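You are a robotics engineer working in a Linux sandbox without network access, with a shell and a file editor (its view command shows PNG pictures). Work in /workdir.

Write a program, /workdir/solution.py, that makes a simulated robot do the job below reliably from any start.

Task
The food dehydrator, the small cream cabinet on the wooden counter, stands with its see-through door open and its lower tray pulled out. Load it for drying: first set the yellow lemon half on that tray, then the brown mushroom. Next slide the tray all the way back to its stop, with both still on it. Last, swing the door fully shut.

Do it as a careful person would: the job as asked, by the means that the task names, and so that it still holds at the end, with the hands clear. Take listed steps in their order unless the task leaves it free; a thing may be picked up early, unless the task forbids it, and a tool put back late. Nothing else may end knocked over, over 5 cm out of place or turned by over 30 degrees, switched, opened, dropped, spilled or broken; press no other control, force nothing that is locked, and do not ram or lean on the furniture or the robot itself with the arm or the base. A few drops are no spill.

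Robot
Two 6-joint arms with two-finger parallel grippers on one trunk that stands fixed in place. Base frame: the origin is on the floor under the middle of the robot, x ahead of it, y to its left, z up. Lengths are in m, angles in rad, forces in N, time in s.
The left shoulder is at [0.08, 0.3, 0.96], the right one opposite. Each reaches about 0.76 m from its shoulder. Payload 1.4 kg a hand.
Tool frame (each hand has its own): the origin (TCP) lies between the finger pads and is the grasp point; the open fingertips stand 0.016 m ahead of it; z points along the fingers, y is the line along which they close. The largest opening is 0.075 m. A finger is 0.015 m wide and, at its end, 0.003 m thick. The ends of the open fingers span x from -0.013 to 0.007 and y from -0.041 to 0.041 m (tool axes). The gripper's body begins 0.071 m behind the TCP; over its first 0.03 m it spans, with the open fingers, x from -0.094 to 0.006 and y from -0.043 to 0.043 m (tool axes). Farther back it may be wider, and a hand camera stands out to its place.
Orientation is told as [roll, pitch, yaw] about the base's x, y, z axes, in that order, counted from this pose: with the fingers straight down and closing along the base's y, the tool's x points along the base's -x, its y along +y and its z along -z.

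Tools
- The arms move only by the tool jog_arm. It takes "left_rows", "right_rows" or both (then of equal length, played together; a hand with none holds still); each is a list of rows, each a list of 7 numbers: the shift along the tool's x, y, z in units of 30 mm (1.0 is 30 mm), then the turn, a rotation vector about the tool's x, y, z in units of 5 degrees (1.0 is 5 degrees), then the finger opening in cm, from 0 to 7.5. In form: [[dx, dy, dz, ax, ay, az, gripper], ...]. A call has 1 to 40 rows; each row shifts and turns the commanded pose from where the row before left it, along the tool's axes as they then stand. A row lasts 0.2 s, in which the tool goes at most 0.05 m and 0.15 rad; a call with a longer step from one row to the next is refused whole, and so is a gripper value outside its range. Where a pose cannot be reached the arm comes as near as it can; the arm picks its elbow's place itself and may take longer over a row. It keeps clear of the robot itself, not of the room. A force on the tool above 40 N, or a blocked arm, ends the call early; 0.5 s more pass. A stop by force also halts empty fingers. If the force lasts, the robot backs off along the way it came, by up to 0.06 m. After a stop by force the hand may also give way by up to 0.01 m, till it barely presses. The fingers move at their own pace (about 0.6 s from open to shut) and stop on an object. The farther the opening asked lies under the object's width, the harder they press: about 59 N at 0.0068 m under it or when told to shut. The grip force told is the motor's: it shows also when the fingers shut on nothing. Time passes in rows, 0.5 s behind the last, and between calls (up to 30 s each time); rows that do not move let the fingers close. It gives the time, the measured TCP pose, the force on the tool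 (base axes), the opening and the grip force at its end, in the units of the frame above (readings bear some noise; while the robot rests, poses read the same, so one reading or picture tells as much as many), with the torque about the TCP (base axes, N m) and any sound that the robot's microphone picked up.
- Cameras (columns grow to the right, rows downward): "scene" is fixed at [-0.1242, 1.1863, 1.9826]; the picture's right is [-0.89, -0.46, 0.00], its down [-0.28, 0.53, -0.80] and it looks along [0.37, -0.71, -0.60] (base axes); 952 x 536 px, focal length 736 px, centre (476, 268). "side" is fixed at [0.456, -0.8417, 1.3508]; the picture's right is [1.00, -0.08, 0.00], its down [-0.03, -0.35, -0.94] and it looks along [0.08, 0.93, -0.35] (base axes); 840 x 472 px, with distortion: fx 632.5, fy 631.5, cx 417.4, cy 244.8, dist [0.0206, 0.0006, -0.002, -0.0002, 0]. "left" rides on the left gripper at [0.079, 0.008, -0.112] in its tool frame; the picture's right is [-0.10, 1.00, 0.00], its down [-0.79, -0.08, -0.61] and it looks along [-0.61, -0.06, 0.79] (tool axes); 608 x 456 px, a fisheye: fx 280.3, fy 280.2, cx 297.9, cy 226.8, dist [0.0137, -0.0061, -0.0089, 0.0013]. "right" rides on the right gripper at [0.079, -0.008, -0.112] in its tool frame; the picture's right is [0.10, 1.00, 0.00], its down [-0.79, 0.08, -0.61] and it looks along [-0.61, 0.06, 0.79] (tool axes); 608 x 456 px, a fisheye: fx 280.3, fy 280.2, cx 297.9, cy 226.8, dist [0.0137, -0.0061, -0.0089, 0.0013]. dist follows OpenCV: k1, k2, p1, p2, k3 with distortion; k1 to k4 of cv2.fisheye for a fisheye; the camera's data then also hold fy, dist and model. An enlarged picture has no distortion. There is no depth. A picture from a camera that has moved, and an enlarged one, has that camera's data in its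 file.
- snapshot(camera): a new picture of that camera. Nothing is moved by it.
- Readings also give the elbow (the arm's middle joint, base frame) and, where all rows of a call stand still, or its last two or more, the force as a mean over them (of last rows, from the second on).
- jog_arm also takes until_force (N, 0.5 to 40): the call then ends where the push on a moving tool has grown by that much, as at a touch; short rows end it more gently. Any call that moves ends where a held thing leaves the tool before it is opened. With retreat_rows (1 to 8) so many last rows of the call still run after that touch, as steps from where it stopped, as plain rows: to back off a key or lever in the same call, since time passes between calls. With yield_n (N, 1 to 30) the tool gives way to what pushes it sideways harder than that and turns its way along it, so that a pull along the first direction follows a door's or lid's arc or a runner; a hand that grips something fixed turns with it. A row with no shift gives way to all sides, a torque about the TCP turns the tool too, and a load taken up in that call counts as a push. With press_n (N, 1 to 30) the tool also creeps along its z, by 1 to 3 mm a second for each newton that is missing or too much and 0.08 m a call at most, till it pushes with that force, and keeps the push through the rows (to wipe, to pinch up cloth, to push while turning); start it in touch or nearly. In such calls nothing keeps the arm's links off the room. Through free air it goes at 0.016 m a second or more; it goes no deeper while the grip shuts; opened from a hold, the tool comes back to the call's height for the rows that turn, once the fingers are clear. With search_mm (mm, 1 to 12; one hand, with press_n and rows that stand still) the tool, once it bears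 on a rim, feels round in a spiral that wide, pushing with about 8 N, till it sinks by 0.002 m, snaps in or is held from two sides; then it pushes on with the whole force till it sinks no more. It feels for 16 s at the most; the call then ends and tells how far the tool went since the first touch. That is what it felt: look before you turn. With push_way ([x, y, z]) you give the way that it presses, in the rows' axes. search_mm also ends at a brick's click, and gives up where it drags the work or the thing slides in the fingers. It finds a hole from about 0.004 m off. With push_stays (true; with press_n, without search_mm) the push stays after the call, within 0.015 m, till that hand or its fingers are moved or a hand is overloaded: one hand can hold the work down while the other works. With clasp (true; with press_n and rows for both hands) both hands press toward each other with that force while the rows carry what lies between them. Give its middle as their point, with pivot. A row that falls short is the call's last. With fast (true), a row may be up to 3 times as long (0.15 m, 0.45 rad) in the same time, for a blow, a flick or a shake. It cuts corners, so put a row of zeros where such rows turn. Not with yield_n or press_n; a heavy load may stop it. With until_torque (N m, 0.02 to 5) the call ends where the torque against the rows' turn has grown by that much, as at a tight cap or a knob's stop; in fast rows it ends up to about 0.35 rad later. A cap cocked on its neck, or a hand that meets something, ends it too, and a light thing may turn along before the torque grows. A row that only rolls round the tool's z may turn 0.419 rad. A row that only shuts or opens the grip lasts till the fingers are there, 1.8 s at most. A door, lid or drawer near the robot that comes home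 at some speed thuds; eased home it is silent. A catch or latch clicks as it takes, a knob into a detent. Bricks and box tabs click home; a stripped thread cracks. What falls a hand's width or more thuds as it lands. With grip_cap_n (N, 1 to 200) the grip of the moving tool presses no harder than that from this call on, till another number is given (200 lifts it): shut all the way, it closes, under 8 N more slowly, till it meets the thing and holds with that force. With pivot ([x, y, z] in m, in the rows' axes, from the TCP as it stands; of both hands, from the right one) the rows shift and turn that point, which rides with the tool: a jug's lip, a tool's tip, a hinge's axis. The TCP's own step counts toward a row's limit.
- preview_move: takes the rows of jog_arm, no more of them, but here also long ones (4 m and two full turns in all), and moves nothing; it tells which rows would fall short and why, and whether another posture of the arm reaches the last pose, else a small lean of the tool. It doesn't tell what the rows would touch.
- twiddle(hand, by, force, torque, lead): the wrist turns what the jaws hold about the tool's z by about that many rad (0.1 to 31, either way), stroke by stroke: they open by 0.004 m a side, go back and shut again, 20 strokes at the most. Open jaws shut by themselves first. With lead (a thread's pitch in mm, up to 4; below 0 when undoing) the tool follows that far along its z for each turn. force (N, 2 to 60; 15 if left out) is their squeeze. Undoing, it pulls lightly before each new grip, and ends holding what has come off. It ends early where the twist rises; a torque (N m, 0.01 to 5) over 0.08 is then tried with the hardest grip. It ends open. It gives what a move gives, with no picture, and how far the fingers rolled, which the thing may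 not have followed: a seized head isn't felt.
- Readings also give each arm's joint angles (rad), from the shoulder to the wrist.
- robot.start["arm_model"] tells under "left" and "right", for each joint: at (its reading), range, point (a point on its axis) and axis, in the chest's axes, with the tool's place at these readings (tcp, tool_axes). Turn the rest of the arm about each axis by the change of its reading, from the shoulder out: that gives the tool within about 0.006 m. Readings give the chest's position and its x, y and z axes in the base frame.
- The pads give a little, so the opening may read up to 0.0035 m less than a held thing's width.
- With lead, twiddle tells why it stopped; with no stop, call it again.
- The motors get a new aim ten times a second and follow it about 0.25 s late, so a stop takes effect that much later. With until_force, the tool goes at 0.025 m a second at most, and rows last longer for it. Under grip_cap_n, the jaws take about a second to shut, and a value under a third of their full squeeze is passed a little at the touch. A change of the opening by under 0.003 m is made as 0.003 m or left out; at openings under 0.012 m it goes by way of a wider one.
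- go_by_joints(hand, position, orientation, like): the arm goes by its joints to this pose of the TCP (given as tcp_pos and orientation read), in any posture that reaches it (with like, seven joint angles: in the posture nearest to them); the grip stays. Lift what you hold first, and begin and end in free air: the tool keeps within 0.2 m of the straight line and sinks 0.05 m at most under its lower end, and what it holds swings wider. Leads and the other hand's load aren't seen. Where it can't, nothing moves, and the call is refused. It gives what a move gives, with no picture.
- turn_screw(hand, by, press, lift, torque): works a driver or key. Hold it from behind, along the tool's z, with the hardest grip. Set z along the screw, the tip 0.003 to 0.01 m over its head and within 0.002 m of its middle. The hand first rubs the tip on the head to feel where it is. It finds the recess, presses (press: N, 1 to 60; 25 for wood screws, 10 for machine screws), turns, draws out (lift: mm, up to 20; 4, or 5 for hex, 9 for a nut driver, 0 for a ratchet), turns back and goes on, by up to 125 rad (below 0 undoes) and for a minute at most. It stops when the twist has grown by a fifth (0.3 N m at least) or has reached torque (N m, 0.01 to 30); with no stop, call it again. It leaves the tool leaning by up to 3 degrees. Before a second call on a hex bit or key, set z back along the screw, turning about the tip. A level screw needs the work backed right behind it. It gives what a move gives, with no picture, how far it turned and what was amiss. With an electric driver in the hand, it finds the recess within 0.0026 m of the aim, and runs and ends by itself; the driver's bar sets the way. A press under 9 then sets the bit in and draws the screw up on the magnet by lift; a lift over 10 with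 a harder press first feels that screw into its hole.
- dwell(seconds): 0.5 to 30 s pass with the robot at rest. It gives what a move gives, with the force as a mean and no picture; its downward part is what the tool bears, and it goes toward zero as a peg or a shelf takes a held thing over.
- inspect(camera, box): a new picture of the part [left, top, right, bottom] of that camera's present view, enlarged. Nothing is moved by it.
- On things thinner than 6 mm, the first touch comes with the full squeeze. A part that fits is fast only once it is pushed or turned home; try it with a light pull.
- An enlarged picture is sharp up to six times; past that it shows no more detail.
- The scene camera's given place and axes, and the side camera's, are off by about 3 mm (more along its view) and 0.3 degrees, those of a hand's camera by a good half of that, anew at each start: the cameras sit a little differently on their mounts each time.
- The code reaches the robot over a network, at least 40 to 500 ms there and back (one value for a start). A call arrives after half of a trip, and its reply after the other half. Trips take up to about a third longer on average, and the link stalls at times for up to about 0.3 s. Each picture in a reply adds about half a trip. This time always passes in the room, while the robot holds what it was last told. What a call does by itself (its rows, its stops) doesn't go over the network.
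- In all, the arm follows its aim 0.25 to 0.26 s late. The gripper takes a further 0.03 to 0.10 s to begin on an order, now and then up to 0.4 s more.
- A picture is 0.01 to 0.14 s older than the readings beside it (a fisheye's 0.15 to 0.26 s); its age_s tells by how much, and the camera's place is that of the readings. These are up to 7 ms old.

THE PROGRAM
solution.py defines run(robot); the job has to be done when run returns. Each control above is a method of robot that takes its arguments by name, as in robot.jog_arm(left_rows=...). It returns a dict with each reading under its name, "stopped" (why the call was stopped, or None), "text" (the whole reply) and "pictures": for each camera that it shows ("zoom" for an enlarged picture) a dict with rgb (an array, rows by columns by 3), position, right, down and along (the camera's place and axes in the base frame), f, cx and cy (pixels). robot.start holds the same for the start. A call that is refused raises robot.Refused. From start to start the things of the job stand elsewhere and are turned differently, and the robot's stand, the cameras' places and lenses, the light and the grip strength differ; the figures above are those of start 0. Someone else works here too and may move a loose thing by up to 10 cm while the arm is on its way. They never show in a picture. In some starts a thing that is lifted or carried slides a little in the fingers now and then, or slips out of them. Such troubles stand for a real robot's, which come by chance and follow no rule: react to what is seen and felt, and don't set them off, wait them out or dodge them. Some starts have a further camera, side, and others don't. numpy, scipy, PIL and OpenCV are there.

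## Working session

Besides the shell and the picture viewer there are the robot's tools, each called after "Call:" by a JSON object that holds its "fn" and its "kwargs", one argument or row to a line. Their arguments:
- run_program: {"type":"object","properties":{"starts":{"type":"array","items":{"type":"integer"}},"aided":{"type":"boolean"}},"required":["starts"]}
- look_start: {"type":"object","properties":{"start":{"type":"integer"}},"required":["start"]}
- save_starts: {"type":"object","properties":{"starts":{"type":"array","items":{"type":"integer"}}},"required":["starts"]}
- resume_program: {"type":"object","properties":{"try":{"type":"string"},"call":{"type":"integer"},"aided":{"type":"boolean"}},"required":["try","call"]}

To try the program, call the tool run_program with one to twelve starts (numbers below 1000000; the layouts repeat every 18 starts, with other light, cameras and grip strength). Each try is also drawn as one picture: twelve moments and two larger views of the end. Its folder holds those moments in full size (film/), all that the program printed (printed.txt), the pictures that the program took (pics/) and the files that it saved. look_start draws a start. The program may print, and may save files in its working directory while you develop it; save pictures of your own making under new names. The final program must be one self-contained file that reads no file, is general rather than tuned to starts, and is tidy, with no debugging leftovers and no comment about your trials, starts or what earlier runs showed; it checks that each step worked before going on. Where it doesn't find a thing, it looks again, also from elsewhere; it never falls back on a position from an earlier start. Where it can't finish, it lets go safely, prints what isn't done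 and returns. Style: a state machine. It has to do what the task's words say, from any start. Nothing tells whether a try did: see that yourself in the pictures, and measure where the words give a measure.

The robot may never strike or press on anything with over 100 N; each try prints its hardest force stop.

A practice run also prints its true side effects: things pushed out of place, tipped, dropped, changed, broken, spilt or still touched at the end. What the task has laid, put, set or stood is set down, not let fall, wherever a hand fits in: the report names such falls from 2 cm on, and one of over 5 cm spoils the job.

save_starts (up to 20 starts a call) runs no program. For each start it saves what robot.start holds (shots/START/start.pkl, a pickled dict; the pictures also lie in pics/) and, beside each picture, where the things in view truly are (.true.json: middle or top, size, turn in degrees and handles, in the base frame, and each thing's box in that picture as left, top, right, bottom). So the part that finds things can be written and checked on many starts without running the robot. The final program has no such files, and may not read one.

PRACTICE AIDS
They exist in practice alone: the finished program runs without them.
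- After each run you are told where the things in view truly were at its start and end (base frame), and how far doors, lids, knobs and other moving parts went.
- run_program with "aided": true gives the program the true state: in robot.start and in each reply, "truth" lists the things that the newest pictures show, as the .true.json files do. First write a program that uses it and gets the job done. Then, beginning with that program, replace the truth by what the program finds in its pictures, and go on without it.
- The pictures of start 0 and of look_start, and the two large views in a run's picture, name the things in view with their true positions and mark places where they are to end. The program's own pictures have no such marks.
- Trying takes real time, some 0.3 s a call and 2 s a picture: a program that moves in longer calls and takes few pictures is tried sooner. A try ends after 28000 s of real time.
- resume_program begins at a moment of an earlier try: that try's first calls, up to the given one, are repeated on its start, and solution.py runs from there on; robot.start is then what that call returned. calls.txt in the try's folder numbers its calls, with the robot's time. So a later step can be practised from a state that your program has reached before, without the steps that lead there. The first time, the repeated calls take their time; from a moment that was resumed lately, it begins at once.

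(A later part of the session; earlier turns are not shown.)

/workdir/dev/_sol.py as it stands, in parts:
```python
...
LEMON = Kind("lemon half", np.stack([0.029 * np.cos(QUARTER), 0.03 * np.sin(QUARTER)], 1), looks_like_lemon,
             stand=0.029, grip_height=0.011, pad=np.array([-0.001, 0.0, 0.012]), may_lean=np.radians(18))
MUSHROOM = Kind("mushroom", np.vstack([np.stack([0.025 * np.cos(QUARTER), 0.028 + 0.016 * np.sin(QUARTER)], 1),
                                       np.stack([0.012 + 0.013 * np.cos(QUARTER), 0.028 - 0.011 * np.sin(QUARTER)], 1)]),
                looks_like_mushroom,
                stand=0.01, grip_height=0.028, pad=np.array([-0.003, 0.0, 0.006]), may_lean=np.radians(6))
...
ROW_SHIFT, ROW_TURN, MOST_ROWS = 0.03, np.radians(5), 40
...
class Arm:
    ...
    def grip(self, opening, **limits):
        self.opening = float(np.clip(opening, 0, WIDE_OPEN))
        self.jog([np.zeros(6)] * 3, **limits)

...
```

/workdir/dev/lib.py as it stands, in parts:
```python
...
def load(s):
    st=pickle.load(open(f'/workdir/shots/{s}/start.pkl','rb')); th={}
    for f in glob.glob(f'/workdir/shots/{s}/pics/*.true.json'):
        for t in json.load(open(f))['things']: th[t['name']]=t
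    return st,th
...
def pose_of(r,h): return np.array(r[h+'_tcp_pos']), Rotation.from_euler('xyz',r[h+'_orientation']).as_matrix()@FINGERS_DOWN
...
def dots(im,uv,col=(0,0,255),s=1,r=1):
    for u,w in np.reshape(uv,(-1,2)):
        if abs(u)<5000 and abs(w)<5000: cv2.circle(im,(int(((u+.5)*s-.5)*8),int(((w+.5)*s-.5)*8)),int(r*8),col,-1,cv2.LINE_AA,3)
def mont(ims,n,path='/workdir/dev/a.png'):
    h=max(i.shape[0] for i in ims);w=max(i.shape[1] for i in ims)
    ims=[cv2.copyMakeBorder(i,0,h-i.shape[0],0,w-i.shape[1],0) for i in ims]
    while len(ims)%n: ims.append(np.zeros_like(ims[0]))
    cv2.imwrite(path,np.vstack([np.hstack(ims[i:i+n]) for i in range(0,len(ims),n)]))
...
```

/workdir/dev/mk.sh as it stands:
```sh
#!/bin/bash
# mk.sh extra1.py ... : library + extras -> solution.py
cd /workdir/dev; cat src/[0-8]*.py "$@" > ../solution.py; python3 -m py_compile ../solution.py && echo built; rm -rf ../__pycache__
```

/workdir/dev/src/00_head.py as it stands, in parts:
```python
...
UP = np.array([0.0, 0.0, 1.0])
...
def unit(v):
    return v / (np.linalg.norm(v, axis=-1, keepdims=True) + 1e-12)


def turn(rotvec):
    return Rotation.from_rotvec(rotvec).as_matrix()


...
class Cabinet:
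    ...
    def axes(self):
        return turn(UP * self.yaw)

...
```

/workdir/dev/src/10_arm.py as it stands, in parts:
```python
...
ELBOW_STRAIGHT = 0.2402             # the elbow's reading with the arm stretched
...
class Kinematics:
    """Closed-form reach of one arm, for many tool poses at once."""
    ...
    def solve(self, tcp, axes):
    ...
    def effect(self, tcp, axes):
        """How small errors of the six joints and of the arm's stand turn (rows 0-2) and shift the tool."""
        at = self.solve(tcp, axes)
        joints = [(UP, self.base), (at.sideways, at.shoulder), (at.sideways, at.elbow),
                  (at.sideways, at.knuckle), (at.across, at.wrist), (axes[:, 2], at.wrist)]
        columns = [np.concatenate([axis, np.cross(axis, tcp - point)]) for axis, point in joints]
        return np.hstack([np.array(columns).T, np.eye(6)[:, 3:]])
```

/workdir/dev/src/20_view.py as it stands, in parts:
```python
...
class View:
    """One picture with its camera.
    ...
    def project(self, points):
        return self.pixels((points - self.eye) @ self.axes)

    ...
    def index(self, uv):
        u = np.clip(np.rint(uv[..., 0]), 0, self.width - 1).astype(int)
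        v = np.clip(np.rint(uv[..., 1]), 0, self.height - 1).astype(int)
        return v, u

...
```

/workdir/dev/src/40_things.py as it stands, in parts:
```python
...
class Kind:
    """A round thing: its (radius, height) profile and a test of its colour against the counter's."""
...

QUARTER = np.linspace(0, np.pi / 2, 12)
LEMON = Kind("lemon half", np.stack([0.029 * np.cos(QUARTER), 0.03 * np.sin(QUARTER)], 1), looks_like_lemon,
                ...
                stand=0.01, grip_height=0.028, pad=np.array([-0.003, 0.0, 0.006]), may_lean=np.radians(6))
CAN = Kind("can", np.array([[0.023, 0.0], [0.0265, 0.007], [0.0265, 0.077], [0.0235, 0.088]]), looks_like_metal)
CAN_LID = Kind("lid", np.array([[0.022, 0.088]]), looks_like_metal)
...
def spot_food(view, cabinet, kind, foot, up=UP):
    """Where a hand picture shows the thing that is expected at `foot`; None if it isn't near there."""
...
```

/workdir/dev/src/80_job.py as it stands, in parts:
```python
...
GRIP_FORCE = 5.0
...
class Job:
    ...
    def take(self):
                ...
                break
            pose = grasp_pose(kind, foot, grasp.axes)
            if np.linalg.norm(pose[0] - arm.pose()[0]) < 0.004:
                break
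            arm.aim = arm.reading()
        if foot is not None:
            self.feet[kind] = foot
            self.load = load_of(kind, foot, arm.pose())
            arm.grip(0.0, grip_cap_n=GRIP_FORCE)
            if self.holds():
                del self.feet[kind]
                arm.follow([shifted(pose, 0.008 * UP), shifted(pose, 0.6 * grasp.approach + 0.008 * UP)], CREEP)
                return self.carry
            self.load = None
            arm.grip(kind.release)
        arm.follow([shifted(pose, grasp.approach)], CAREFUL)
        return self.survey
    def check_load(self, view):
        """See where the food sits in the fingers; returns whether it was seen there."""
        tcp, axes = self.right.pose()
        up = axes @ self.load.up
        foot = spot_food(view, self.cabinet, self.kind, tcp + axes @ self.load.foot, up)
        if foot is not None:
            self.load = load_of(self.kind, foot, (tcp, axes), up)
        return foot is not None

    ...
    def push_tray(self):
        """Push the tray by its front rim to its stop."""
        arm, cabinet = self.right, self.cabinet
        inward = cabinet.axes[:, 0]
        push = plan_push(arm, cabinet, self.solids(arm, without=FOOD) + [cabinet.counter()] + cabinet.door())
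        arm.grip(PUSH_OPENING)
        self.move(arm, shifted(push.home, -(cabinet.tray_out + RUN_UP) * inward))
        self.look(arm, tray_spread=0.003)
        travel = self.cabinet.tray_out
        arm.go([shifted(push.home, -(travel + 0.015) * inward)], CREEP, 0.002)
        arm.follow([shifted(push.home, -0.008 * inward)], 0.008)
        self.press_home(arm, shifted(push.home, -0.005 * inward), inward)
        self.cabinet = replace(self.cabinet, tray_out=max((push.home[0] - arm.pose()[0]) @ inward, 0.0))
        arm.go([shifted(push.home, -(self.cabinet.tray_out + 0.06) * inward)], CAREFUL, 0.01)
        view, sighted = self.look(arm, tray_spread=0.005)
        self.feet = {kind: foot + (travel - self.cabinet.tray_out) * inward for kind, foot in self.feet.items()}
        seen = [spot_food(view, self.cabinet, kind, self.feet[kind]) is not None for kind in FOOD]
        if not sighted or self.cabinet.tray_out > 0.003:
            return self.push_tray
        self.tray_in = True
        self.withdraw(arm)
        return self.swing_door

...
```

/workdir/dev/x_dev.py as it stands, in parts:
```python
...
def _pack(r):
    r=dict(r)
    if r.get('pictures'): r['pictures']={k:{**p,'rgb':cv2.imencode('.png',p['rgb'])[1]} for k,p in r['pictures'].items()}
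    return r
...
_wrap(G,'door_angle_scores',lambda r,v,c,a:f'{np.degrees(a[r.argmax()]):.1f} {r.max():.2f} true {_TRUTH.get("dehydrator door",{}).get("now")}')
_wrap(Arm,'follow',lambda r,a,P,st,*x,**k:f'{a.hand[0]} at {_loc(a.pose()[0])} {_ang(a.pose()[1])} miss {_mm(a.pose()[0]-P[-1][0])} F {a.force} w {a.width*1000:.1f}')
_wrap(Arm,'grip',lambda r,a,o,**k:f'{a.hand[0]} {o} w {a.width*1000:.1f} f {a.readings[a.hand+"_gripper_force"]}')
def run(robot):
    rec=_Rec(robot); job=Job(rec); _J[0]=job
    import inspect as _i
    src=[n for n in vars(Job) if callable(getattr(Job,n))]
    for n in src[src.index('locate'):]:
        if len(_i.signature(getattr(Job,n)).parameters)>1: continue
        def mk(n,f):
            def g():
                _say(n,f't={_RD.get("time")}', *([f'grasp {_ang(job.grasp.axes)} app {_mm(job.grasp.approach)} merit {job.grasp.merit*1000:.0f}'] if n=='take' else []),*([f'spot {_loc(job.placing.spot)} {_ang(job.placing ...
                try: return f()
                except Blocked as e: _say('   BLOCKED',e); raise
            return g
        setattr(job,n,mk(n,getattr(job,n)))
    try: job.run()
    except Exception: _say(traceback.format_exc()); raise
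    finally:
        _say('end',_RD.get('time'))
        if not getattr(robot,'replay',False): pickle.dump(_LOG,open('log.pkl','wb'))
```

View /workdir/runs/006_start12/film.png

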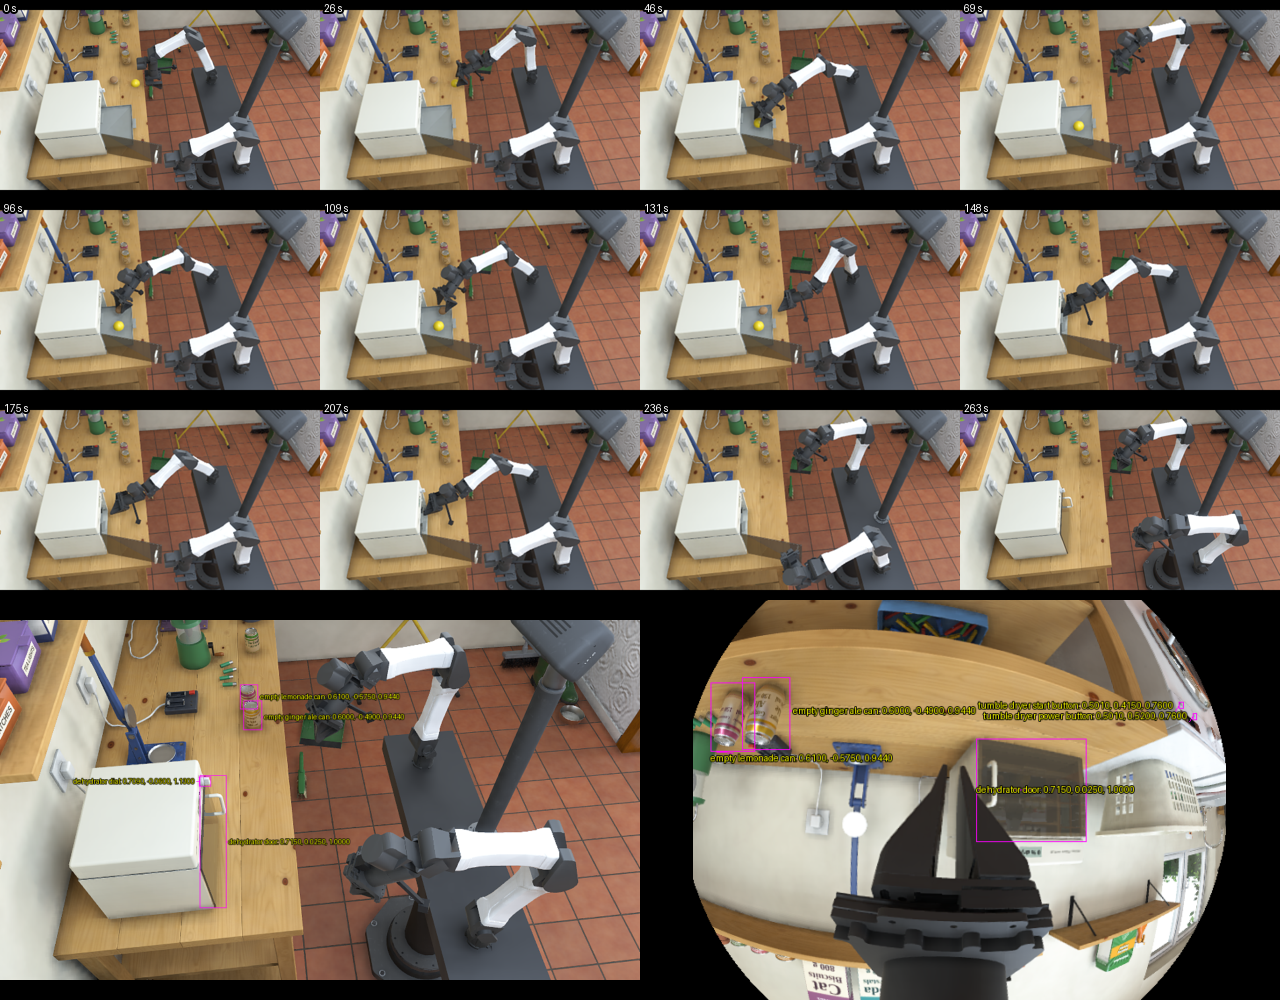

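```bash
cd /workdir/dev && cat >> lib.py <<'E'
def getlog(run):
    d=glob.glob(f'/workdir/runs/{int(run):03d}_start*') if str(run).isdigit() else [f'/workdir/runs/{run}']
    L=pickle.load(open(d[0]+'/log.pkl','rb'))
    for n,k,r in L:
        for p in (r.get('pictures') or {}).values(): p['rgb']=cv2.imdecode(p['rgb'],1)
    return L
def ik(K,tcp,axes):
    at=K.solve(tcp,axes); outward=np.cross(at.sideways,UP); fu=lambda v:np.arctan2(v@outward,v[2])
    a=fu(at.elbow-at.shoulder); b=fu(at.knuckle-at.elbow)-a+ELBOW_STRAIGHT; c=fu(at.wrist-at.knuckle)-a-b
    return np.array([np.arctan2(outward[1],outward[0]),a,b,(c+np.pi)%(2*np.pi)-np.pi,np.pi/2-np.arcsin(axes[:,2]@at.sideways),-np.arctan2(axes[:,1]@at.across,axes[:,0]@at.across)])
E
cat > t_lag.py <<'E'
from lib import *
L=getlog(sys.argv[1]); st=L[0][2]; h='right'; K=Kinematics(st,h); p,R=pose_of(st,h); q0=ik(K,p,R)
np.set_printoptions(precision=2,suppress=True,linewidth=200,formatter={'float':lambda x:f'{x:6.2f}'})
for i,(n,k,r) in enumerate(L[:int(sys.argv[2])]):
    if n!='jog_arm' or h+'_rows' not in k: continue
    qs=[ik(K,p,R)]
    for row in k[h+'_rows']:
        p=p+R@np.array(row[:3])*.03; R=R@turn(np.array(row[3:6])*ROW_TURN); qs.append(ik(K,p,R))
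    a,A=pose_of(r,h); q=ik(K,a,A); F=np.r_[r[h+'_wrist_torque'],r[h+'_wrist_force']]; tau=-K.effect(a,A)[:,:6].T@F
    last=qs[-1]-qs[max(0,len(qs)-5)]
    print(f'{i:3d} d',np.degrees(qs[-1]-q)[:4],'dq',np.degrees(q-q0)[:4],'lastcmd',np.degrees(last)[:4],'tau',tau[:4]); q0=q
E
python3 t_lag.py 6 82; python3 - <<'E'
import sys; sys.path.insert(0,'/workdir/dev')
from lib import *
L=getlog(6)
print([(i,r['right_grip_width'],r['right_gripper_force']) for i,(n,k,r) in enumerate(L) if n=='jog_arm' and (13<i<22 or 32<i<46)])
E
```

```text
Traceback (most recent call last):
  File "/workdir/dev/t_lag.py", line 2, in <module>
    L=getlog(sys.argv[1]); st=L[0][2]; h='right'; K=Kinematics(st,h); p,R=pose_of(st,h); q0=ik(K,p,R)
  File "/workdir/dev/lib.py", line 34, in getlog
    L=pickle.load(open(d[0]+'/log.pkl','rb'))
                  ~~~~^^^^^^^^^^^^^^^^^^^^^^
FileNotFoundError: [Errno 2] No such file or directory: '/workdir/runs/006_start12/log.pkl'
Traceback (most recent call last):
  File "<stdin>", line 3, in <module>
  File "/workdir/dev/lib.py", line 34, in getlog
    L=pickle.load(open(d[0]+'/log.pkl','rb'))
                  ~~~~^^^^^^^^^^^^^^^^^^^^^^
FileNotFoundError: [Errno 2] No such file or directory: '/workdir/runs/006_start12/log.pkl'
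```

```bash
cd /workdir/runs/006_start12; ls -la . ; ls pics | head -70 | tr '\n' ' '; cat printed.txt; ls -la ../004_start12/log.pkl; cat pics/009_right.json; df -h /workdir | tail -1
```

```text
total 1568
drwxr-xr-x 4 agent agent    4096 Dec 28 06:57 .
drwxr-xr-x 9 agent agent    4096 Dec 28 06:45 ..
-rw-r--r-- 1 agent agent    2591 Jan  1  1970 calls.txt
-rw-r--r-- 1 agent agent   14779 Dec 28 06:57 dev.txt
drwxr-xr-x 2 agent agent    4096 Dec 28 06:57 film
-rw-r--r-- 1 agent agent 1489146 Jan  1  1970 film.png
drwxr-xr-x 2 agent agent    4096 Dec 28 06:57 pics
-rw-r--r-- 1 agent agent       0 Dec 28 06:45 printed.txt
-rw-r--r-- 1 agent agent   74989 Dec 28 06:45 solution.py
000_left.json 000_left.png 000_right.json 000_right.png 000_scene.json 000_scene.png 000_side.json 000_side.png 001_zoom.json 001_zoom.png 002_zoom.json 002_zoom.png 005_right.json 005_right.png 006_zoom.json 006_zoom.png 007_zoom.json 007_zoom.png 011_right.json 011_right.png 016_right.json 016_right.png 020_right.json 020_right.png 023_right.json 023_right.png 031_right.json 031_right.png 032_zoom.json 032_zoom.png 033_zoom.json 033_zoom.png 038_right.json 038_right.png 041_right.json 041_right.png 045_right.json 045_right.png 048_right.json 048_right.png 061_right.json 061_right.png 062_zoom.json 062_zoom.png 064_zoom.json 064_zoom.png 070_right.json 070_right.png 085_right.json 085_right.png 089_right.json 089_right.png 101_right.json 101_right.png 105_right.json 105_right.png 123_right.json 123_right.png 127_right.json 127_right.png 142_right.json 142_right.png 148_left.json 148_left.png 160_left.json 160_left.png 161_right.json 161_right.png 162_zoom.json 162_zoom.png -rw-r--r-- 1 agent agent 6672647 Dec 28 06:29 ../004_start12/log.pkl
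/dev/vda        252G  1.7G   80G   3% /cat: pics/009_right.json: No such file or directory
```

```bash
cd /workdir/dev && python3 - <<'E'
s=open('x_dev.py').read()
s=s.replace("{**p,'rgb':cv2.imencode('.png',p['rgb'])[1]}","{**p,'rgb':None}").replace("if not getattr(robot,'replay',False):","if type(robot).__name__!='Replay':")
open('x_dev.py','w').write(s)
s=open('lib.py').read()
s=s.replace("""    for n,k,r in L:
        for p in (r.get('pictures') or {}).values(): p['rgb']=cv2.imdecode(p['rgb'],1)
""","""    files=sorted(glob.glob(d[0]+'/pics/*.png'))
    for n,k,r in L:
        for c,p in (r.get('pictures') or {}).items():
            f=next(f for f in files if f.endswith('_'+c+'.png')); files.remove(f); p['rgb']=cv2.imread(f)[:,:,::-1].copy()
""")
open('lib.py','w').write(s)
from lib import *
d='/workdir/runs/006_start12/pics/'
ims=[cv2.resize(cv2.imread(d+f'{n:03d}_right.png')[60:330,150:450][::-1,::-1],None,fx=1.7,fy=1.7,interpolation=cv2.INTER_CUBIC) for n in (11,16,20,23,38,41,45,48)]
mont(ims,4)
E
```

```text
(no output)
```

View /workdir/dev/a.png

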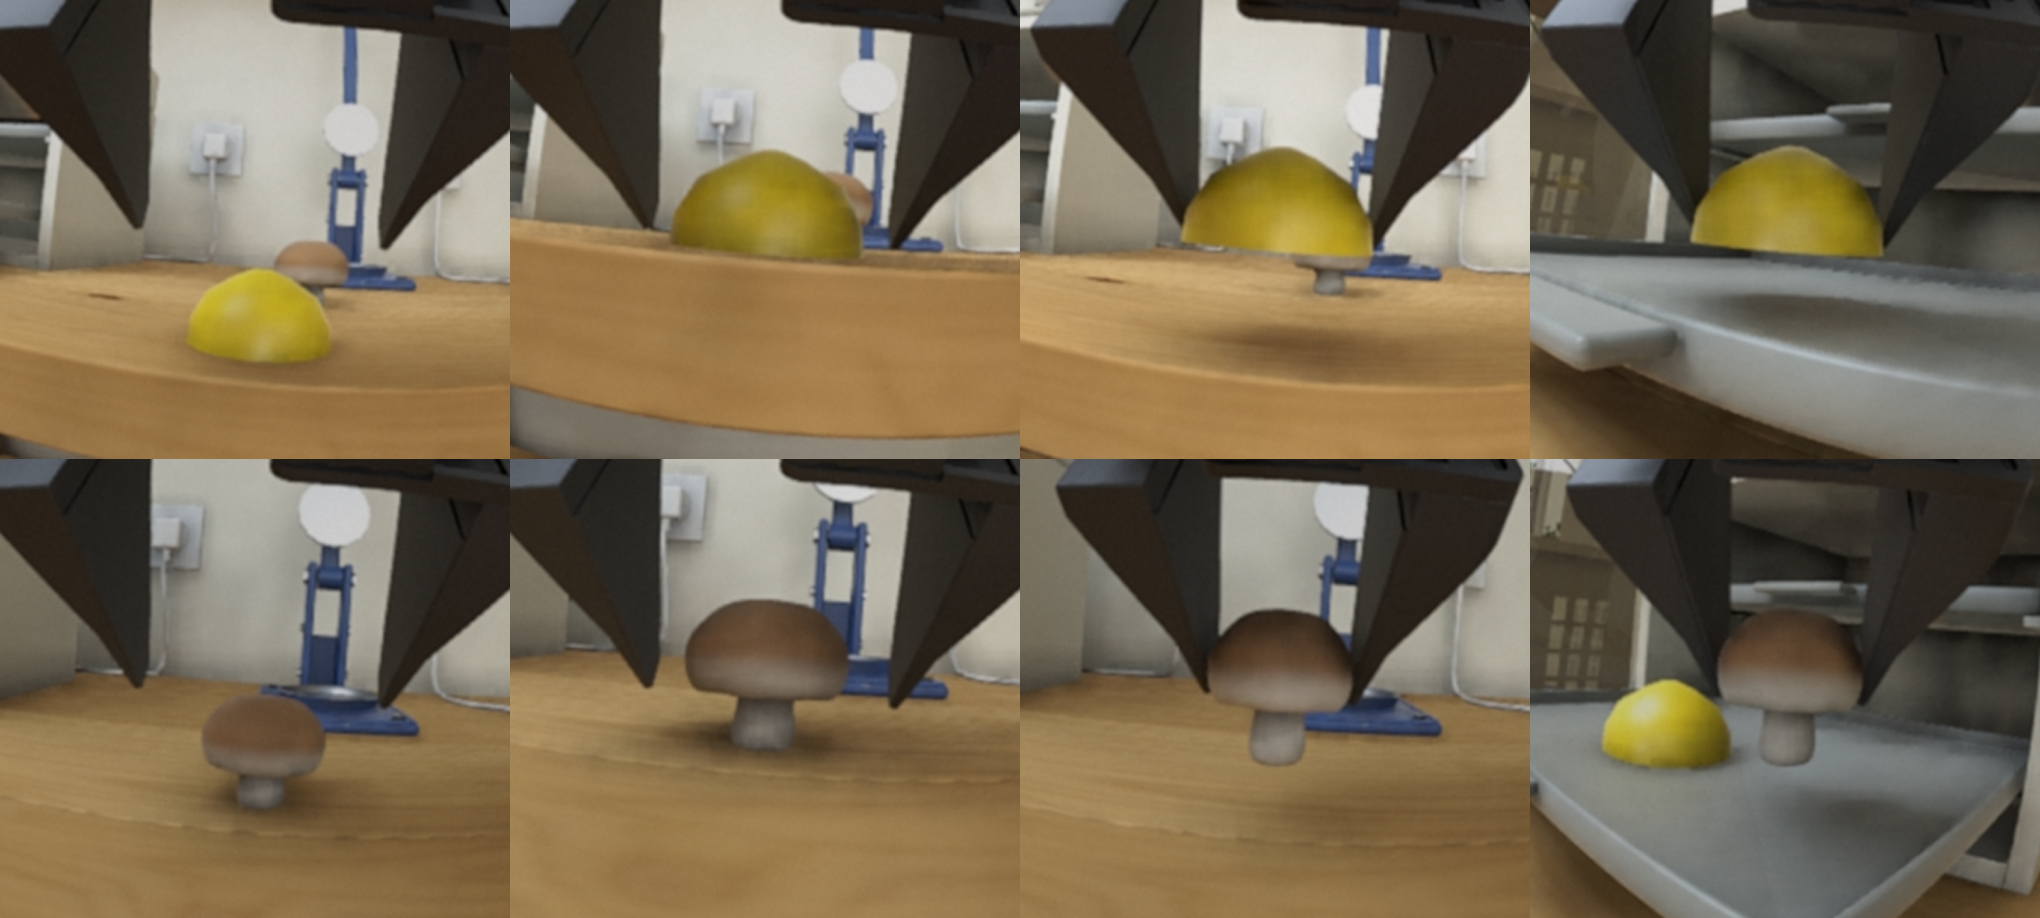

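```bash
cd /workdir/dev && cat > t_prof.py <<'E'
from lib import *
d='/workdir/runs/006_start12/pics/'
def pic(n,c='right'):
    p=json.load(open(d+f'{n:03d}_{c}.json')); p['rgb']=cv2.imread(d+f'{n:03d}_{c}.png')[:,:,::-1].copy(); return p
print({k:v for k,v in pic(16).items() if k!='rgb'})
O=np.array([.72,.03,.9]); ims=[]
for n,kind,foot in((11,LEMON,(-167,-323,0)),(16,LEMON,(-167,-323,0)),(20,LEMON,(-189,-325,30)),(38,MUSHROOM,(-37,-348,0)),(41,MUSHROOM,(-37,-348,0)),(45,MUSHROOM,(-63,-349,25))):
    v=View(pic(n)); foot=O+np.array(foot)/1000; side=unit(np.cross(foot-v.eye,UP))
    a,z=np.meshgrid(np.arange(-40,40,.125)/1000,np.arange(60,-12,-.125)/1000)
    uv=v.project(foot+a[...,None]*side+z[...,None]*UP).astype(np.float32)
    im=cv2.remap(v.picture['rgb'][:,:,::-1],uv,None,cv2.INTER_CUBIC)
    for k in range(0,640,40): im[:,k]=im[:,k]*.8+ (50 if k%80==0 else 0)
    for k in range(0,576,40): im[k]=im[k]*.8+ (50 if k%80==0 else 0)
    dots(im,np.stack([320+kind.profile[:,0]*8000,480-kind.profile[:,1]*8000],1),r=2); dots(im,np.stack([320-kind.profile[:,0]*8000,480-kind.profile[:,1]*8000],1),r=2)
    ims.append(im)
mont(ims,3)
E
python3 t_prof.py
```

```text
{'position': [0.4139, -0.3033, 0.9039], 'right': [-0.0576, 0.9948, -0.0836], 'down': [-0.1345, 0.0752, 0.988], 'along': [0.9893, 0.0681, 0.1295], 'f': 280.3, 'cx': 297.9, 'cy': 226.8, 'fy': 280.2, 'dist': [0.0137, -0.0061, -0.0089, 0.0013], 'model': 'fisheye', 'age_s': 0.214}
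```

View /workdir/dev/a.png

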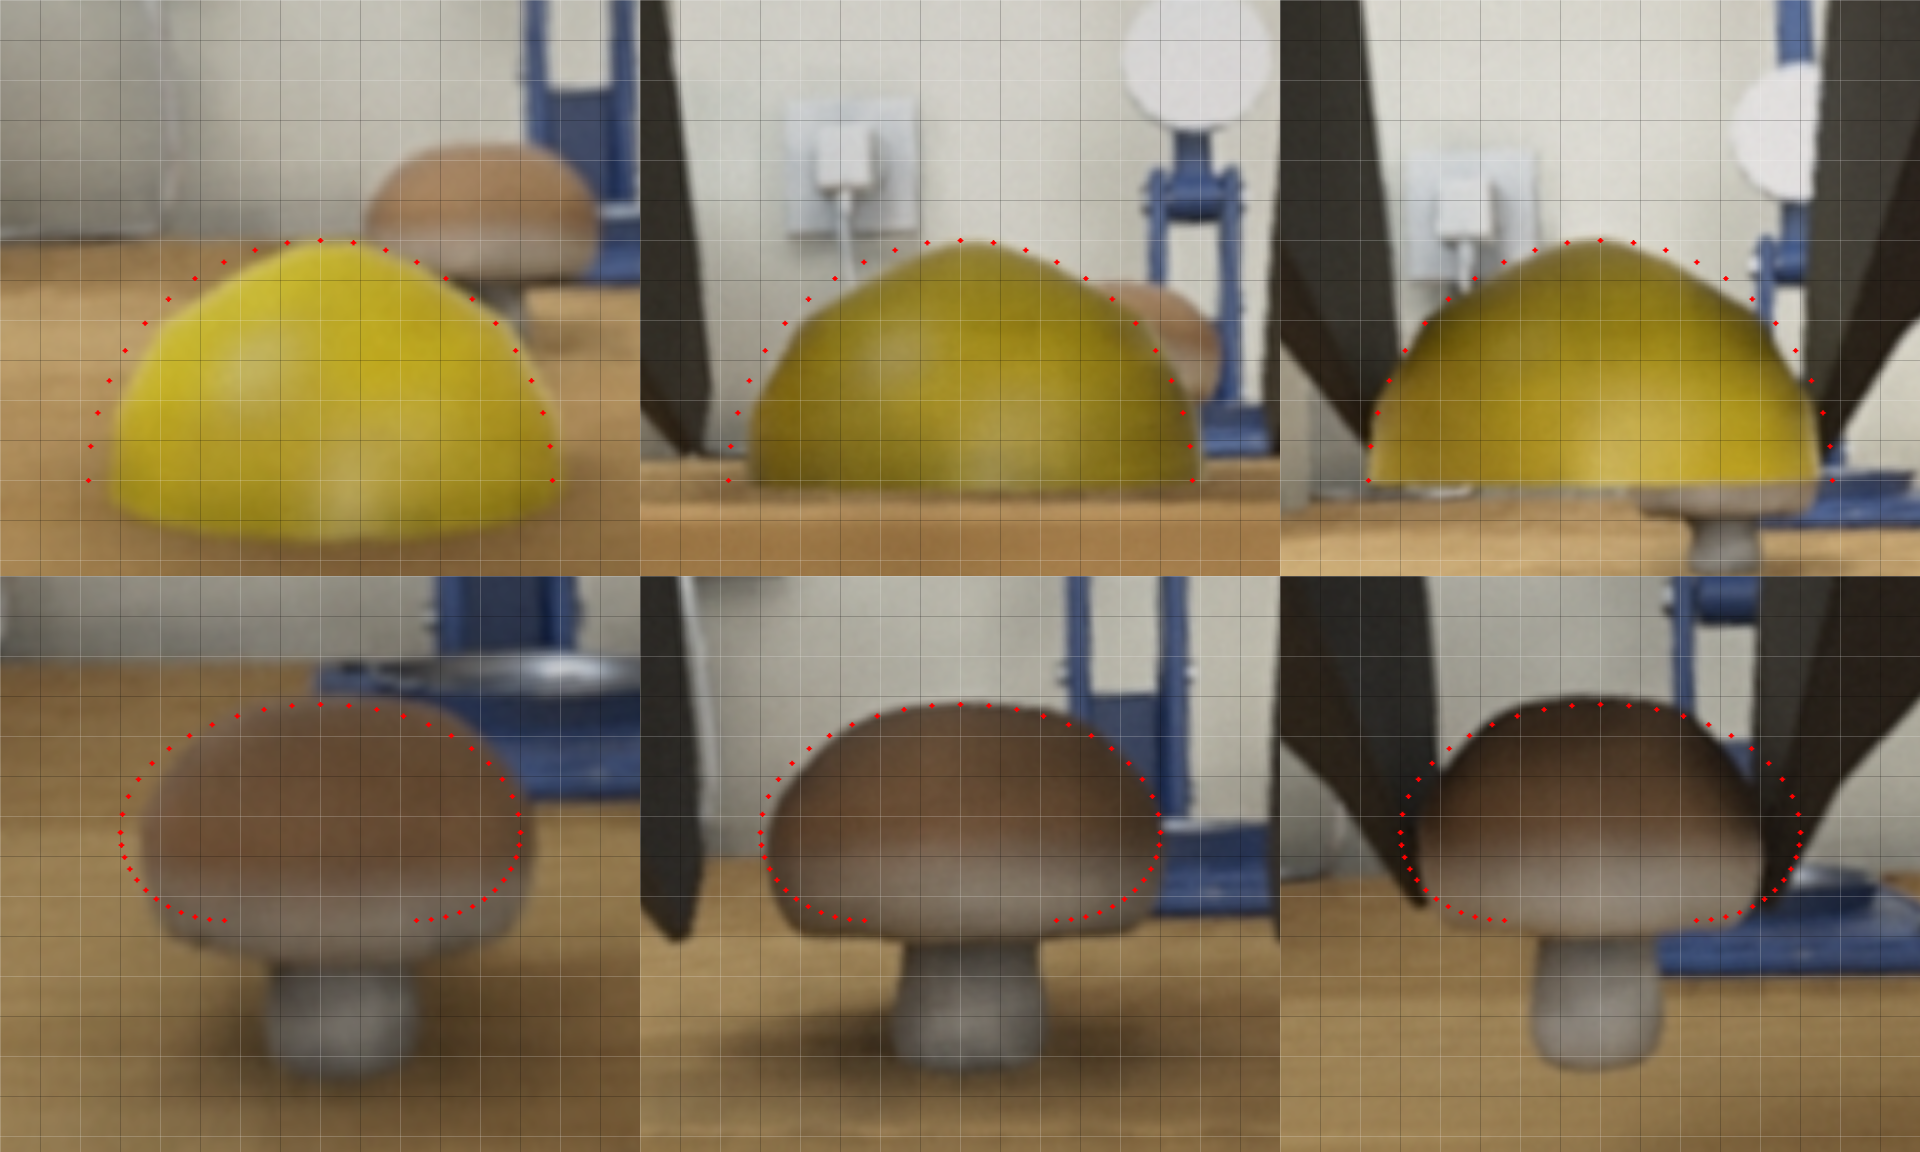

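```bash
cd /workdir/dev && cat > ed.py <<'E'
def sub(f,a,b,n=1):
    f='/workdir/dev/'+f; s=open(f).read(); assert a in s,(f,a); open(f,'w').write(s.replace(a,b) if n==0 else s.replace(a,b,n))
def between(f,a,b,new):
    f='/workdir/dev/'+f; s=open(f).read(); i=s.index(a); j=s.index(b,i) if b else len(s); open(f,'w').write(s[:i]+new+s[j:])
E
python3 - <<'E'
from ed import *
between('src/40_things.py','QUARTER = ','CAN = Kind','''def rounded(*corners):
    """A profile through these (radius, height) corners, given in mm, with its corners eased."""
    points = np.array(corners) / 1000
    cuts = np.stack([0.75 * points[:-1] + 0.25 * points[1:], 0.25 * points[:-1] + 0.75 * points[1:]], 1)
    return np.vstack([points[0], cuts.reshape(-1, 2), points[-1]])


LEMON = Kind("lemon half",
             rounded((28.4, 0), (28.2, 5), (26.9, 10), (24.5, 15), (20.6, 20), (12, 25), (5, 29), (1, 30)),
             looks_like_lemon,
             stand=0.028, grip_height=0.011, pad=np.array([-0.001, 0.0, 0.012]), may_lean=np.radians(18))
MUSHROOM = Kind("mushroom",
                rounded((20, 15), (22, 16), (24.2, 20), (25.1, 25), (24.3, 30), (21.8, 35), (16.8, 40), (9, 43.5), (1, 44)),
                looks_like_mushroom,
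                stand=0.009, grip_height=0.026, pad=np.array([-0.003, 0.0, 0.006]), may_lean=np.radians(6))
''')
sub('src/80_job.py','arm.grip(0.0, grip_cap_n=GRIP_FORCE)','arm.grip(kind.width - 0.0035, grip_cap_n=GRIP_FORCE)')
sub('src/80_job.py','''        foot = spot_food(view, self.cabinet, self.kind, tcp + axes @ self.load.foot, up)''','''        squeezed = replace(self.kind, profile=self.kind.profile * [min((self.right.width + 0.0015) / self.kind.width, 1), 1])
        foot = spot_food(view, self.cabinet, squeezed, tcp + axes @ self.load.foot, up)''')
sub('src/80_job.py','if not sighted or self.cabinet.tray_out > 0.003:','if self.cabinet.tray_out > 0.01:')
sub('x_dev.py',"w {a.width*1000:.1f}')\n_wrap(Arm,'grip'","w {a.width*1000:.1f} f {a.readings[a.hand+\"_gripper_force\"]}')\n_wrap(Arm,'grip'")
E
./mk.sh x_dev.py
```

```text
built
```

Call:
{"fn": "run_program", "kwargs": {
  "starts": [2,5,9,16],
  "aided": true
}}

```text
start 2: the program ran to its end; ended at 274 s after 120 calls; force stops 0; side effects: none; picture: runs/007_start2/film.png
truly, at the start (base frame, m): lemon half middle [0.646, -0.318, 0.915], turned 23.0 degrees; lower dehydrator tray mesh top [0.69, 0.03, 0.943], turned -90.0 degrees; mushroom middle [0.523, -0.403, 0.922], turned 171.0 degrees; lower dehydrator tray middle [0.687, 0.03, 0.943], slid to 0.16 (shut 0.0, open 0.17); dehydrator door middle [0.576, 0.211, 1.0], turned to 108.0 degrees (shut 0.0, open 110.0); tumble dryer start button middle [0.501, 0.415, 0.76], slid to -0.0 (shut 0.0, open 0.002); empty ginger ale can middle [0.6, -0.475, 0.944], turned -90.0 degrees; tumble dryer power button middle [0.501, 0.52, 0.76], slid to -0.0 (shut 0.0, open 0.002); empty lemonade can middle [0.61, -0.56, 0.944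], turned -90.0 degrees; tumble dryer program dial middle [0.493, 0.675, 0.776], turned to 0.0 degrees (shut 0.0, open 315.0)
truly, at the end (base frame, m): lemon half middle [0.798, 0.021, 0.959], turned 60.0 degrees; mushroom middle [0.776, -0.059, 0.966], turned -128.0 degrees; lower dehydrator tray middle [0.847, 0.03, 0.943], slid to 0.0 (shut 0.0, open 0.17); dehydrator door middle [0.715, 0.025, 1.0], turned to 0.0 degrees (shut 0.0, open 110.0); empty ginger ale can middle [0.6, -0.475, 0.944], turned -90.0 degrees; dehydrator dial middle [0.709, -0.06, 1.13], turned to 0.0 degrees (shut 0.0, open 180.0); tumble dryer start button middle [0.501, 0.415, 0.76], slid to -0.0 (shut 0.0, open 0.002); empty lemonade can middle [0.61, -0.56, 0.944], turned -90.0 degrees; tumble dryer power button middle [0.501, 0.52, 0.76], slid to -0.0 (shut 0.0, open 0.002)
truly, parts that move: lower dehydrator tray slides from 0 (shut) to 170 (open) mm: 160 at the start, -0 to 160 on the way, 0 at the end; dehydrator door turns from 0 (shut) to 110 (open) degrees: 108 at the start, 0 to 108 on the way, 0 at the end; tumble dryer start button slides from 0 (shut) to 2 (open) mm: -0 at the start, -0 to -0 on the way, -0 at the end; tumble dryer power button slides from 0 (shut) to 2 (open) mm: -0 at the start, -0 to -0 on the way, -0 at the end; tumble dryer program dial turns from 0 (shut) to 315 (open) degrees: 0 at the start, 0 to 0 on the way, 0 at the end; dehydrator dial turns from 0 (shut) to 180 (open) degrees: 0 at the start, 0 to 0 on the way, 0 at the end; charger switch turns from -7 (shut) to 7 (open) degrees: -7 at the start, -7 to -7 on the way, -7 at the end; left charger contact slides from 0 (shut) to 7 (open) mm: -0 at the start, -0 to -0 on the way, -0 at the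 end
the right arm was stopped: stopped in row 9 (right hand): the held thing left the tool; the commanded pose is now the measured one
the right arm was stopped: stopped in row 3 (right hand): the held thing left the tool; the commanded pose is now the measured one

start 5: the program ran to its end; ended at 134 s after 53 calls; force stops 0; side effects: mushroom broken; picture: runs/007_start5/film.png
truly, at the start (base frame, m): lemon half middle [0.616, -0.079, 0.915], turned 55.0 degrees; lower dehydrator tray mesh top [0.69, 0.13, 0.943], turned -90.0 degrees; mushroom middle [0.568, -0.248, 0.922], turned 50.0 degrees; lower dehydrator tray middle [0.687, 0.13, 0.943], slid to 0.16 (shut 0.0, open 0.17); dehydrator door middle [0.576, 0.311, 1.0], turned to 108.0 degrees (shut 0.0, open 110.0); empty ginger ale can middle [0.6, -0.335, 0.944], turned -90.0 degrees; empty lemonade can middle [0.61, -0.42, 0.944], turned -90.0 degrees; tumble dryer start button middle [0.501, 0.515, 0.76], slid to -0.0 (shut 0.0, open 0.002); rechargeable battery middle [0.68, -0.55, 0.907], turned -90.0 degrees; tumble dryer power button middle [0.501, 0.62, 0.76], slid to -0.0 (shut 0.0, open 0.002); rechargeable battery middle [0.692, -0.59, 0.907], turned -81.0 degrees; rechargeable battery middle [0.68, -0.63, 0.907], turned -72.0 degrees
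truly, at the end (base frame, m): lemon half middle [0.654, 0.106, 0.959], turned 68.0 degrees; lower dehydrator tray mesh top [0.69, 0.13, 0.943], turned -90.0 degrees; mushroom middle [0.567, -0.246, 0.922], turned 51.0 degrees; lower dehydrator tray middle [0.687, 0.13, 0.943], slid to 0.16 (shut 0.0, open 0.17); dehydrator door middle [0.576, 0.311, 1.0], turned to 108.0 degrees (shut 0.0, open 110.0); empty ginger ale can middle [0.6, -0.335, 0.944], turned -90.0 degrees; empty lemonade can middle [0.61, -0.42, 0.944], turned -90.0 degrees; tumble dryer start button middle [0.501, 0.515, 0.76], slid to -0.0 (shut 0.0, open 0.002); rechargeable battery middle [0.68, -0.55, 0.907], turned -90.0 degrees; rechargeable battery middle [0.692, -0.59, 0.907], turned -81.0 degrees; dehydrator dial middle [0.709, 0.04, 1.13], turned to 0.0 degrees (shut 0.0, open 180.0); charger switch middle [0.808, -0.55, 0.927], turned to -7.0 degrees (shut -7.0, open 7.0); battery charger middle [0.845, -0.52, 0.915], turned -90.0 degrees; tumble dryer power button middle [0.501, 0.62, 0.76], slid to -0.0 (shut 0.0, open 0.002); rechargeable battery middle [0.68, -0.63, 0.907], turned -72.0 degrees; left charger contact middle [0.882, -0.495, 0.931], slid to -0.0 (shut 0.0, open 0.007)
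truly, parts that move: lower dehydrator tray slides from 0 (shut) to 170 (open) mm: 160 at the start, 160 to 160 on the way, 160 at the end; dehydrator door turns from 0 (shut) to 110 (open) degrees: 108 at the start, 108 to 108 on the way, 108 at the end; tumble dryer start button slides from 0 (shut) to 2 (open) mm: -0 at the start, -0 to -0 on the way, -0 at the end; tumble dryer power button slides from 0 (shut) to 2 (open) mm: -0 at the start, -0 to -0 on the way, -0 at the end; dehydrator dial turns from 0 (shut) to 180 (open) degrees: 0 at the start, 0 to 0 on the way, 0 at the end; upper dehydrator tray slides from 0 (shut) to 170 (open) mm: 0 at the start, 0 to 0 on the way, 0 at the end; charger switch turns from -7 (shut) to 7 (open) degrees: -7 at the start, -7 to -7 on the way, -7 at the end; left charger contact slides from 0 (shut) to 7 (open) mm: -0 at the start, -0 to -0 on the way, -0 at the end
the right arm was stopped: stopped in row 3 (right hand): the held thing left the tool; the commanded pose is now the measured one
no free way for the right arm
no free way for the right arm
no free way for the right arm
no free way for the right arm
no free way for the right arm
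no free way for the right arm
no free way for the right arm
no free way for the right arm
no free way for the right arm
no free way for the right arm
no free way for the right arm
no free way for the right arm
no free way for the right arm
Not done.

start 9: the program ran to its end; ended at 142 s after 49 calls; force stops 0; side effects: mushroom is still touched; picture: runs/007_start9/film.png
truly, at the start (base frame, m): lemon half middle [0.624, -0.323, 0.915], turned 114.0 degrees; lower dehydrator tray mesh top [0.64, 0.08, 0.943], turned -90.0 degrees; mushroom middle [0.478, -0.344, 0.922], turned 34.0 degrees; lower dehydrator tray middle [0.637, 0.08, 0.943], slid to 0.16 (shut 0.0, open 0.17); dehydrator door middle [0.526, 0.261, 1.0], turned to 108.0 degrees (shut 0.0, open 110.0); empty ginger ale can middle [0.55, -0.428, 0.944], turned -90.0 degrees; tumble dryer start button middle [0.451, 0.465, 0.76], slid to -0.0 (shut 0.0, open 0.002); empty lemonade can middle [0.56, -0.513, 0.944], turned -90.0 degrees; tumble dryer power button middle [0.451, 0.57, 0.76], slid to -0.0 (shut 0.0, open 0.002)
truly, at the end (base frame, m): lemon half middle [0.586, 0.087, 0.959], turned 169.0 degrees; lower dehydrator tray mesh top [0.64, 0.08, 0.943], turned -90.0 degrees; mushroom middle [0.478, -0.344, 0.922], turned 34.0 degrees; lower dehydrator tray middle [0.637, 0.08, 0.943], slid to 0.16 (shut 0.0, open 0.17); dehydrator door middle [0.526, 0.261, 1.0], turned to 108.0 degrees (shut 0.0, open 110.0); empty ginger ale can middle [0.55, -0.428, 0.944], turned -90.0 degrees; empty lemonade can middle [0.56, -0.513, 0.944], turned -90.0 degrees; tumble dryer start button middle [0.451, 0.465, 0.76], slid to -0.0 (shut 0.0, open 0.002); rechargeable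 battery middle [0.63, -0.643, 0.907], turned -90.0 degrees; tumble dryer power button middle [0.451, 0.57, 0.76], slid to -0.0 (shut 0.0, open 0.002); rechargeable battery middle [0.642, -0.683, 0.907], turned -81.0 degrees; charger switch middle [0.758, -0.6, 0.927], turned to -7.0 degrees (shut -7.0, open 7.0); battery charger middle [0.795, -0.57, 0.915], turned -90.0 degrees; left charger contact middle [0.832, -0.545, 0.931], slid to -0.0 (shut 0.0, open 0.007); rechargeable battery middle [0.63, -0.723, 0.907], turned -72.0 degrees; dehydrator dial middle [0.659, -0.01, 1.13], turned to 0.0 degrees (shut 0.0, open 180.0)
truly, parts that move: lower dehydrator tray slides from 0 (shut) to 170 (open) mm: 160 at the start, 160 to 160 on the way, 160 at the end; dehydrator door turns from 0 (shut) to 110 (open) degrees: 108 at the start, 108 to 108 on the way, 108 at the end; tumble dryer start button slides from 0 (shut) to 2 (open) mm: -0 at the start, -0 to -0 on the way, -0 at the end; tumble dryer power button slides from 0 (shut) to 2 (open) mm: -0 at the start, -0 to -0 on the way, -0 at the end; dehydrator dial turns from 0 (shut) to 180 (open) degrees: 0 at the start, 0 to 0 on the way, 0 at the end; charger switch turns from -7 (shut) to 7 (open) degrees: -7 at the start, -7 to -7 on the way, -7 at the end; left charger contact slides from 0 (shut) to 7 (open) mm: -0 at the start, -0 to -0 on the way, -0 at the end; right charger contact slides from 0 (shut) to 7 (open) mm: -0 at the start, -0 to -0 on the way, -0 at the end
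the right arm was stopped: stopped in row 3 (right hand): the held thing left the tool; the commanded pose is now the measured one
no free way for the right arm
no free way for the right arm
no free way for the right arm
no free way for the right arm
no free way for the right arm
no free way for the right arm
no free way for the right arm
no free way for the right arm
no free way for the right arm
no free way for the right arm
no free way for the right arm
no free way for the right arm
no free way for the right arm
Not done.

start 16: the program ran to its end; ended at 133 s after 48 calls; force stops 0; side effects: mushroom is still touched; picture: runs/007_start16/film.png
truly, at the start (base frame, m): lemon half middle [0.594, -0.238, 0.915], turned -14.0 degrees; lower dehydrator tray mesh top [0.74, -0.02, 0.943], turned -90.0 degrees; mushroom middle [0.624, -0.394, 0.922], turned -92.0 degrees; lower dehydrator tray middle [0.737, -0.02, 0.943], slid to 0.16 (shut 0.0, open 0.17); dehydrator door middle [0.626, 0.161, 1.0], turned to 108.0 degrees (shut 0.0, open 110.0); tumble dryer start button middle [0.551, 0.365, 0.76], slid to -0.0 (shut 0.0, open 0.002); tumble dryer power button middle [0.551, 0.47, 0.76], slid to -0.0 (shut 0.0, open 0.002); empty ginger ale can middle [0.65, -0.522, 0.944], turned -90.0 degrees; tumble dryer program dial middle [0.543, 0.625, 0.776], turned to 0.0 degrees (shut 0.0, open 315.0); empty lemonade can middle [0.66, -0.607, 0.944], turned -90.0 degrees
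truly, at the end (base frame, m): lemon half middle [0.689, -0.007, 0.959], turned 4.0 degrees; lower dehydrator tray mesh top [0.74, -0.02, 0.943], turned -90.0 degrees; mushroom middle [0.624, -0.392, 0.922], turned -91.0 degrees; lower dehydrator tray middle [0.737, -0.02, 0.943], slid to 0.16 (shut 0.0, open 0.17); dehydrator door middle [0.626, 0.161, 1.0], turned to 108.0 degrees (shut 0.0, open 110.0); empty ginger ale can middle [0.65, -0.522, 0.944], turned -90.0 degrees; tumble dryer start button middle [0.551, 0.365, 0.76], slid to -0.0 (shut 0.0, open 0.002); empty lemonade can middle [0.66, -0.607, 0.944], turned -90.0 degrees; tumble dryer power button middle [0.551, 0.47, 0.76], slid to -0.0 (shut 0.0, open 0.002); rechargeable battery middle [0.73, -0.737, 0.907], turned -90.0 degrees; dehydrator dial middle [0.759, -0.11, 1.13], turned to 0.0 degrees (shut 0.0, open 180.0); tumble dryer program dial middle [0.543, 0.625, 0.776], turned to 0.0 degrees (shut 0.0, open 315.0); charger switch middle [0.858, -0.7, 0.927], turned to -7.0 degrees (shut -7.0, open 7.0); battery charger middle [0.895, -0.67, 0.915], turned -90.0 degrees; left charger contact middle [0.932, -0.645, 0.931], slid to -0.0 (shut 0.0, open 0.007); rechargeable battery middle [0.742, -0.777, 0.907], turned -81.0 degrees
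truly, parts that move: lower dehydrator tray slides from 0 (shut) to 170 (open) mm: 160 at the start, 160 to 160 on the way, 160 at the end; dehydrator door turns from 0 (shut) to 110 (open) degrees: 108 at the start, 108 to 108 on the way, 108 at the end; tumble dryer start button slides from 0 (shut) to 2 (open) mm: -0 at the start, -0 to -0 on the way, -0 at the end; tumble dryer power button slides from 0 (shut) to 2 (open) mm: -0 at the start, -0 to -0 on the way, -0 at the end; tumble dryer program dial turns from 0 (shut) to 315 (open) degrees: 0 at the start, 0 to 0 on the way, 0 at the end; dehydrator dial turns from 0 (shut) to 180 (open) degrees: 0 at the start, 0 to 0 on the way, 0 at the end; upper dehydrator tray slides from 0 (shut) to 170 (open) mm: 0 at the start, 0 to 0 on the way, 0 at the end; charger switch turns from -7 (shut) to 7 (open) degrees: -7 at the start, -7 to -7 on the way, -7 at the end
the right arm was stopped: stopped in row 3 (right hand): the held thing left the tool; the commanded pose is now the measured one
no free way for the right arm
no free way for the right arm
no free way for the right arm
no free way for the right arm
no free way for the right arm
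no free way for the right arm
no free way for the right arm
no free way for the right arm
no free way for the right arm
no free way for the right arm
no free way for the right arm
no free way for the right arm
no free way for the right arm
Not done.
```

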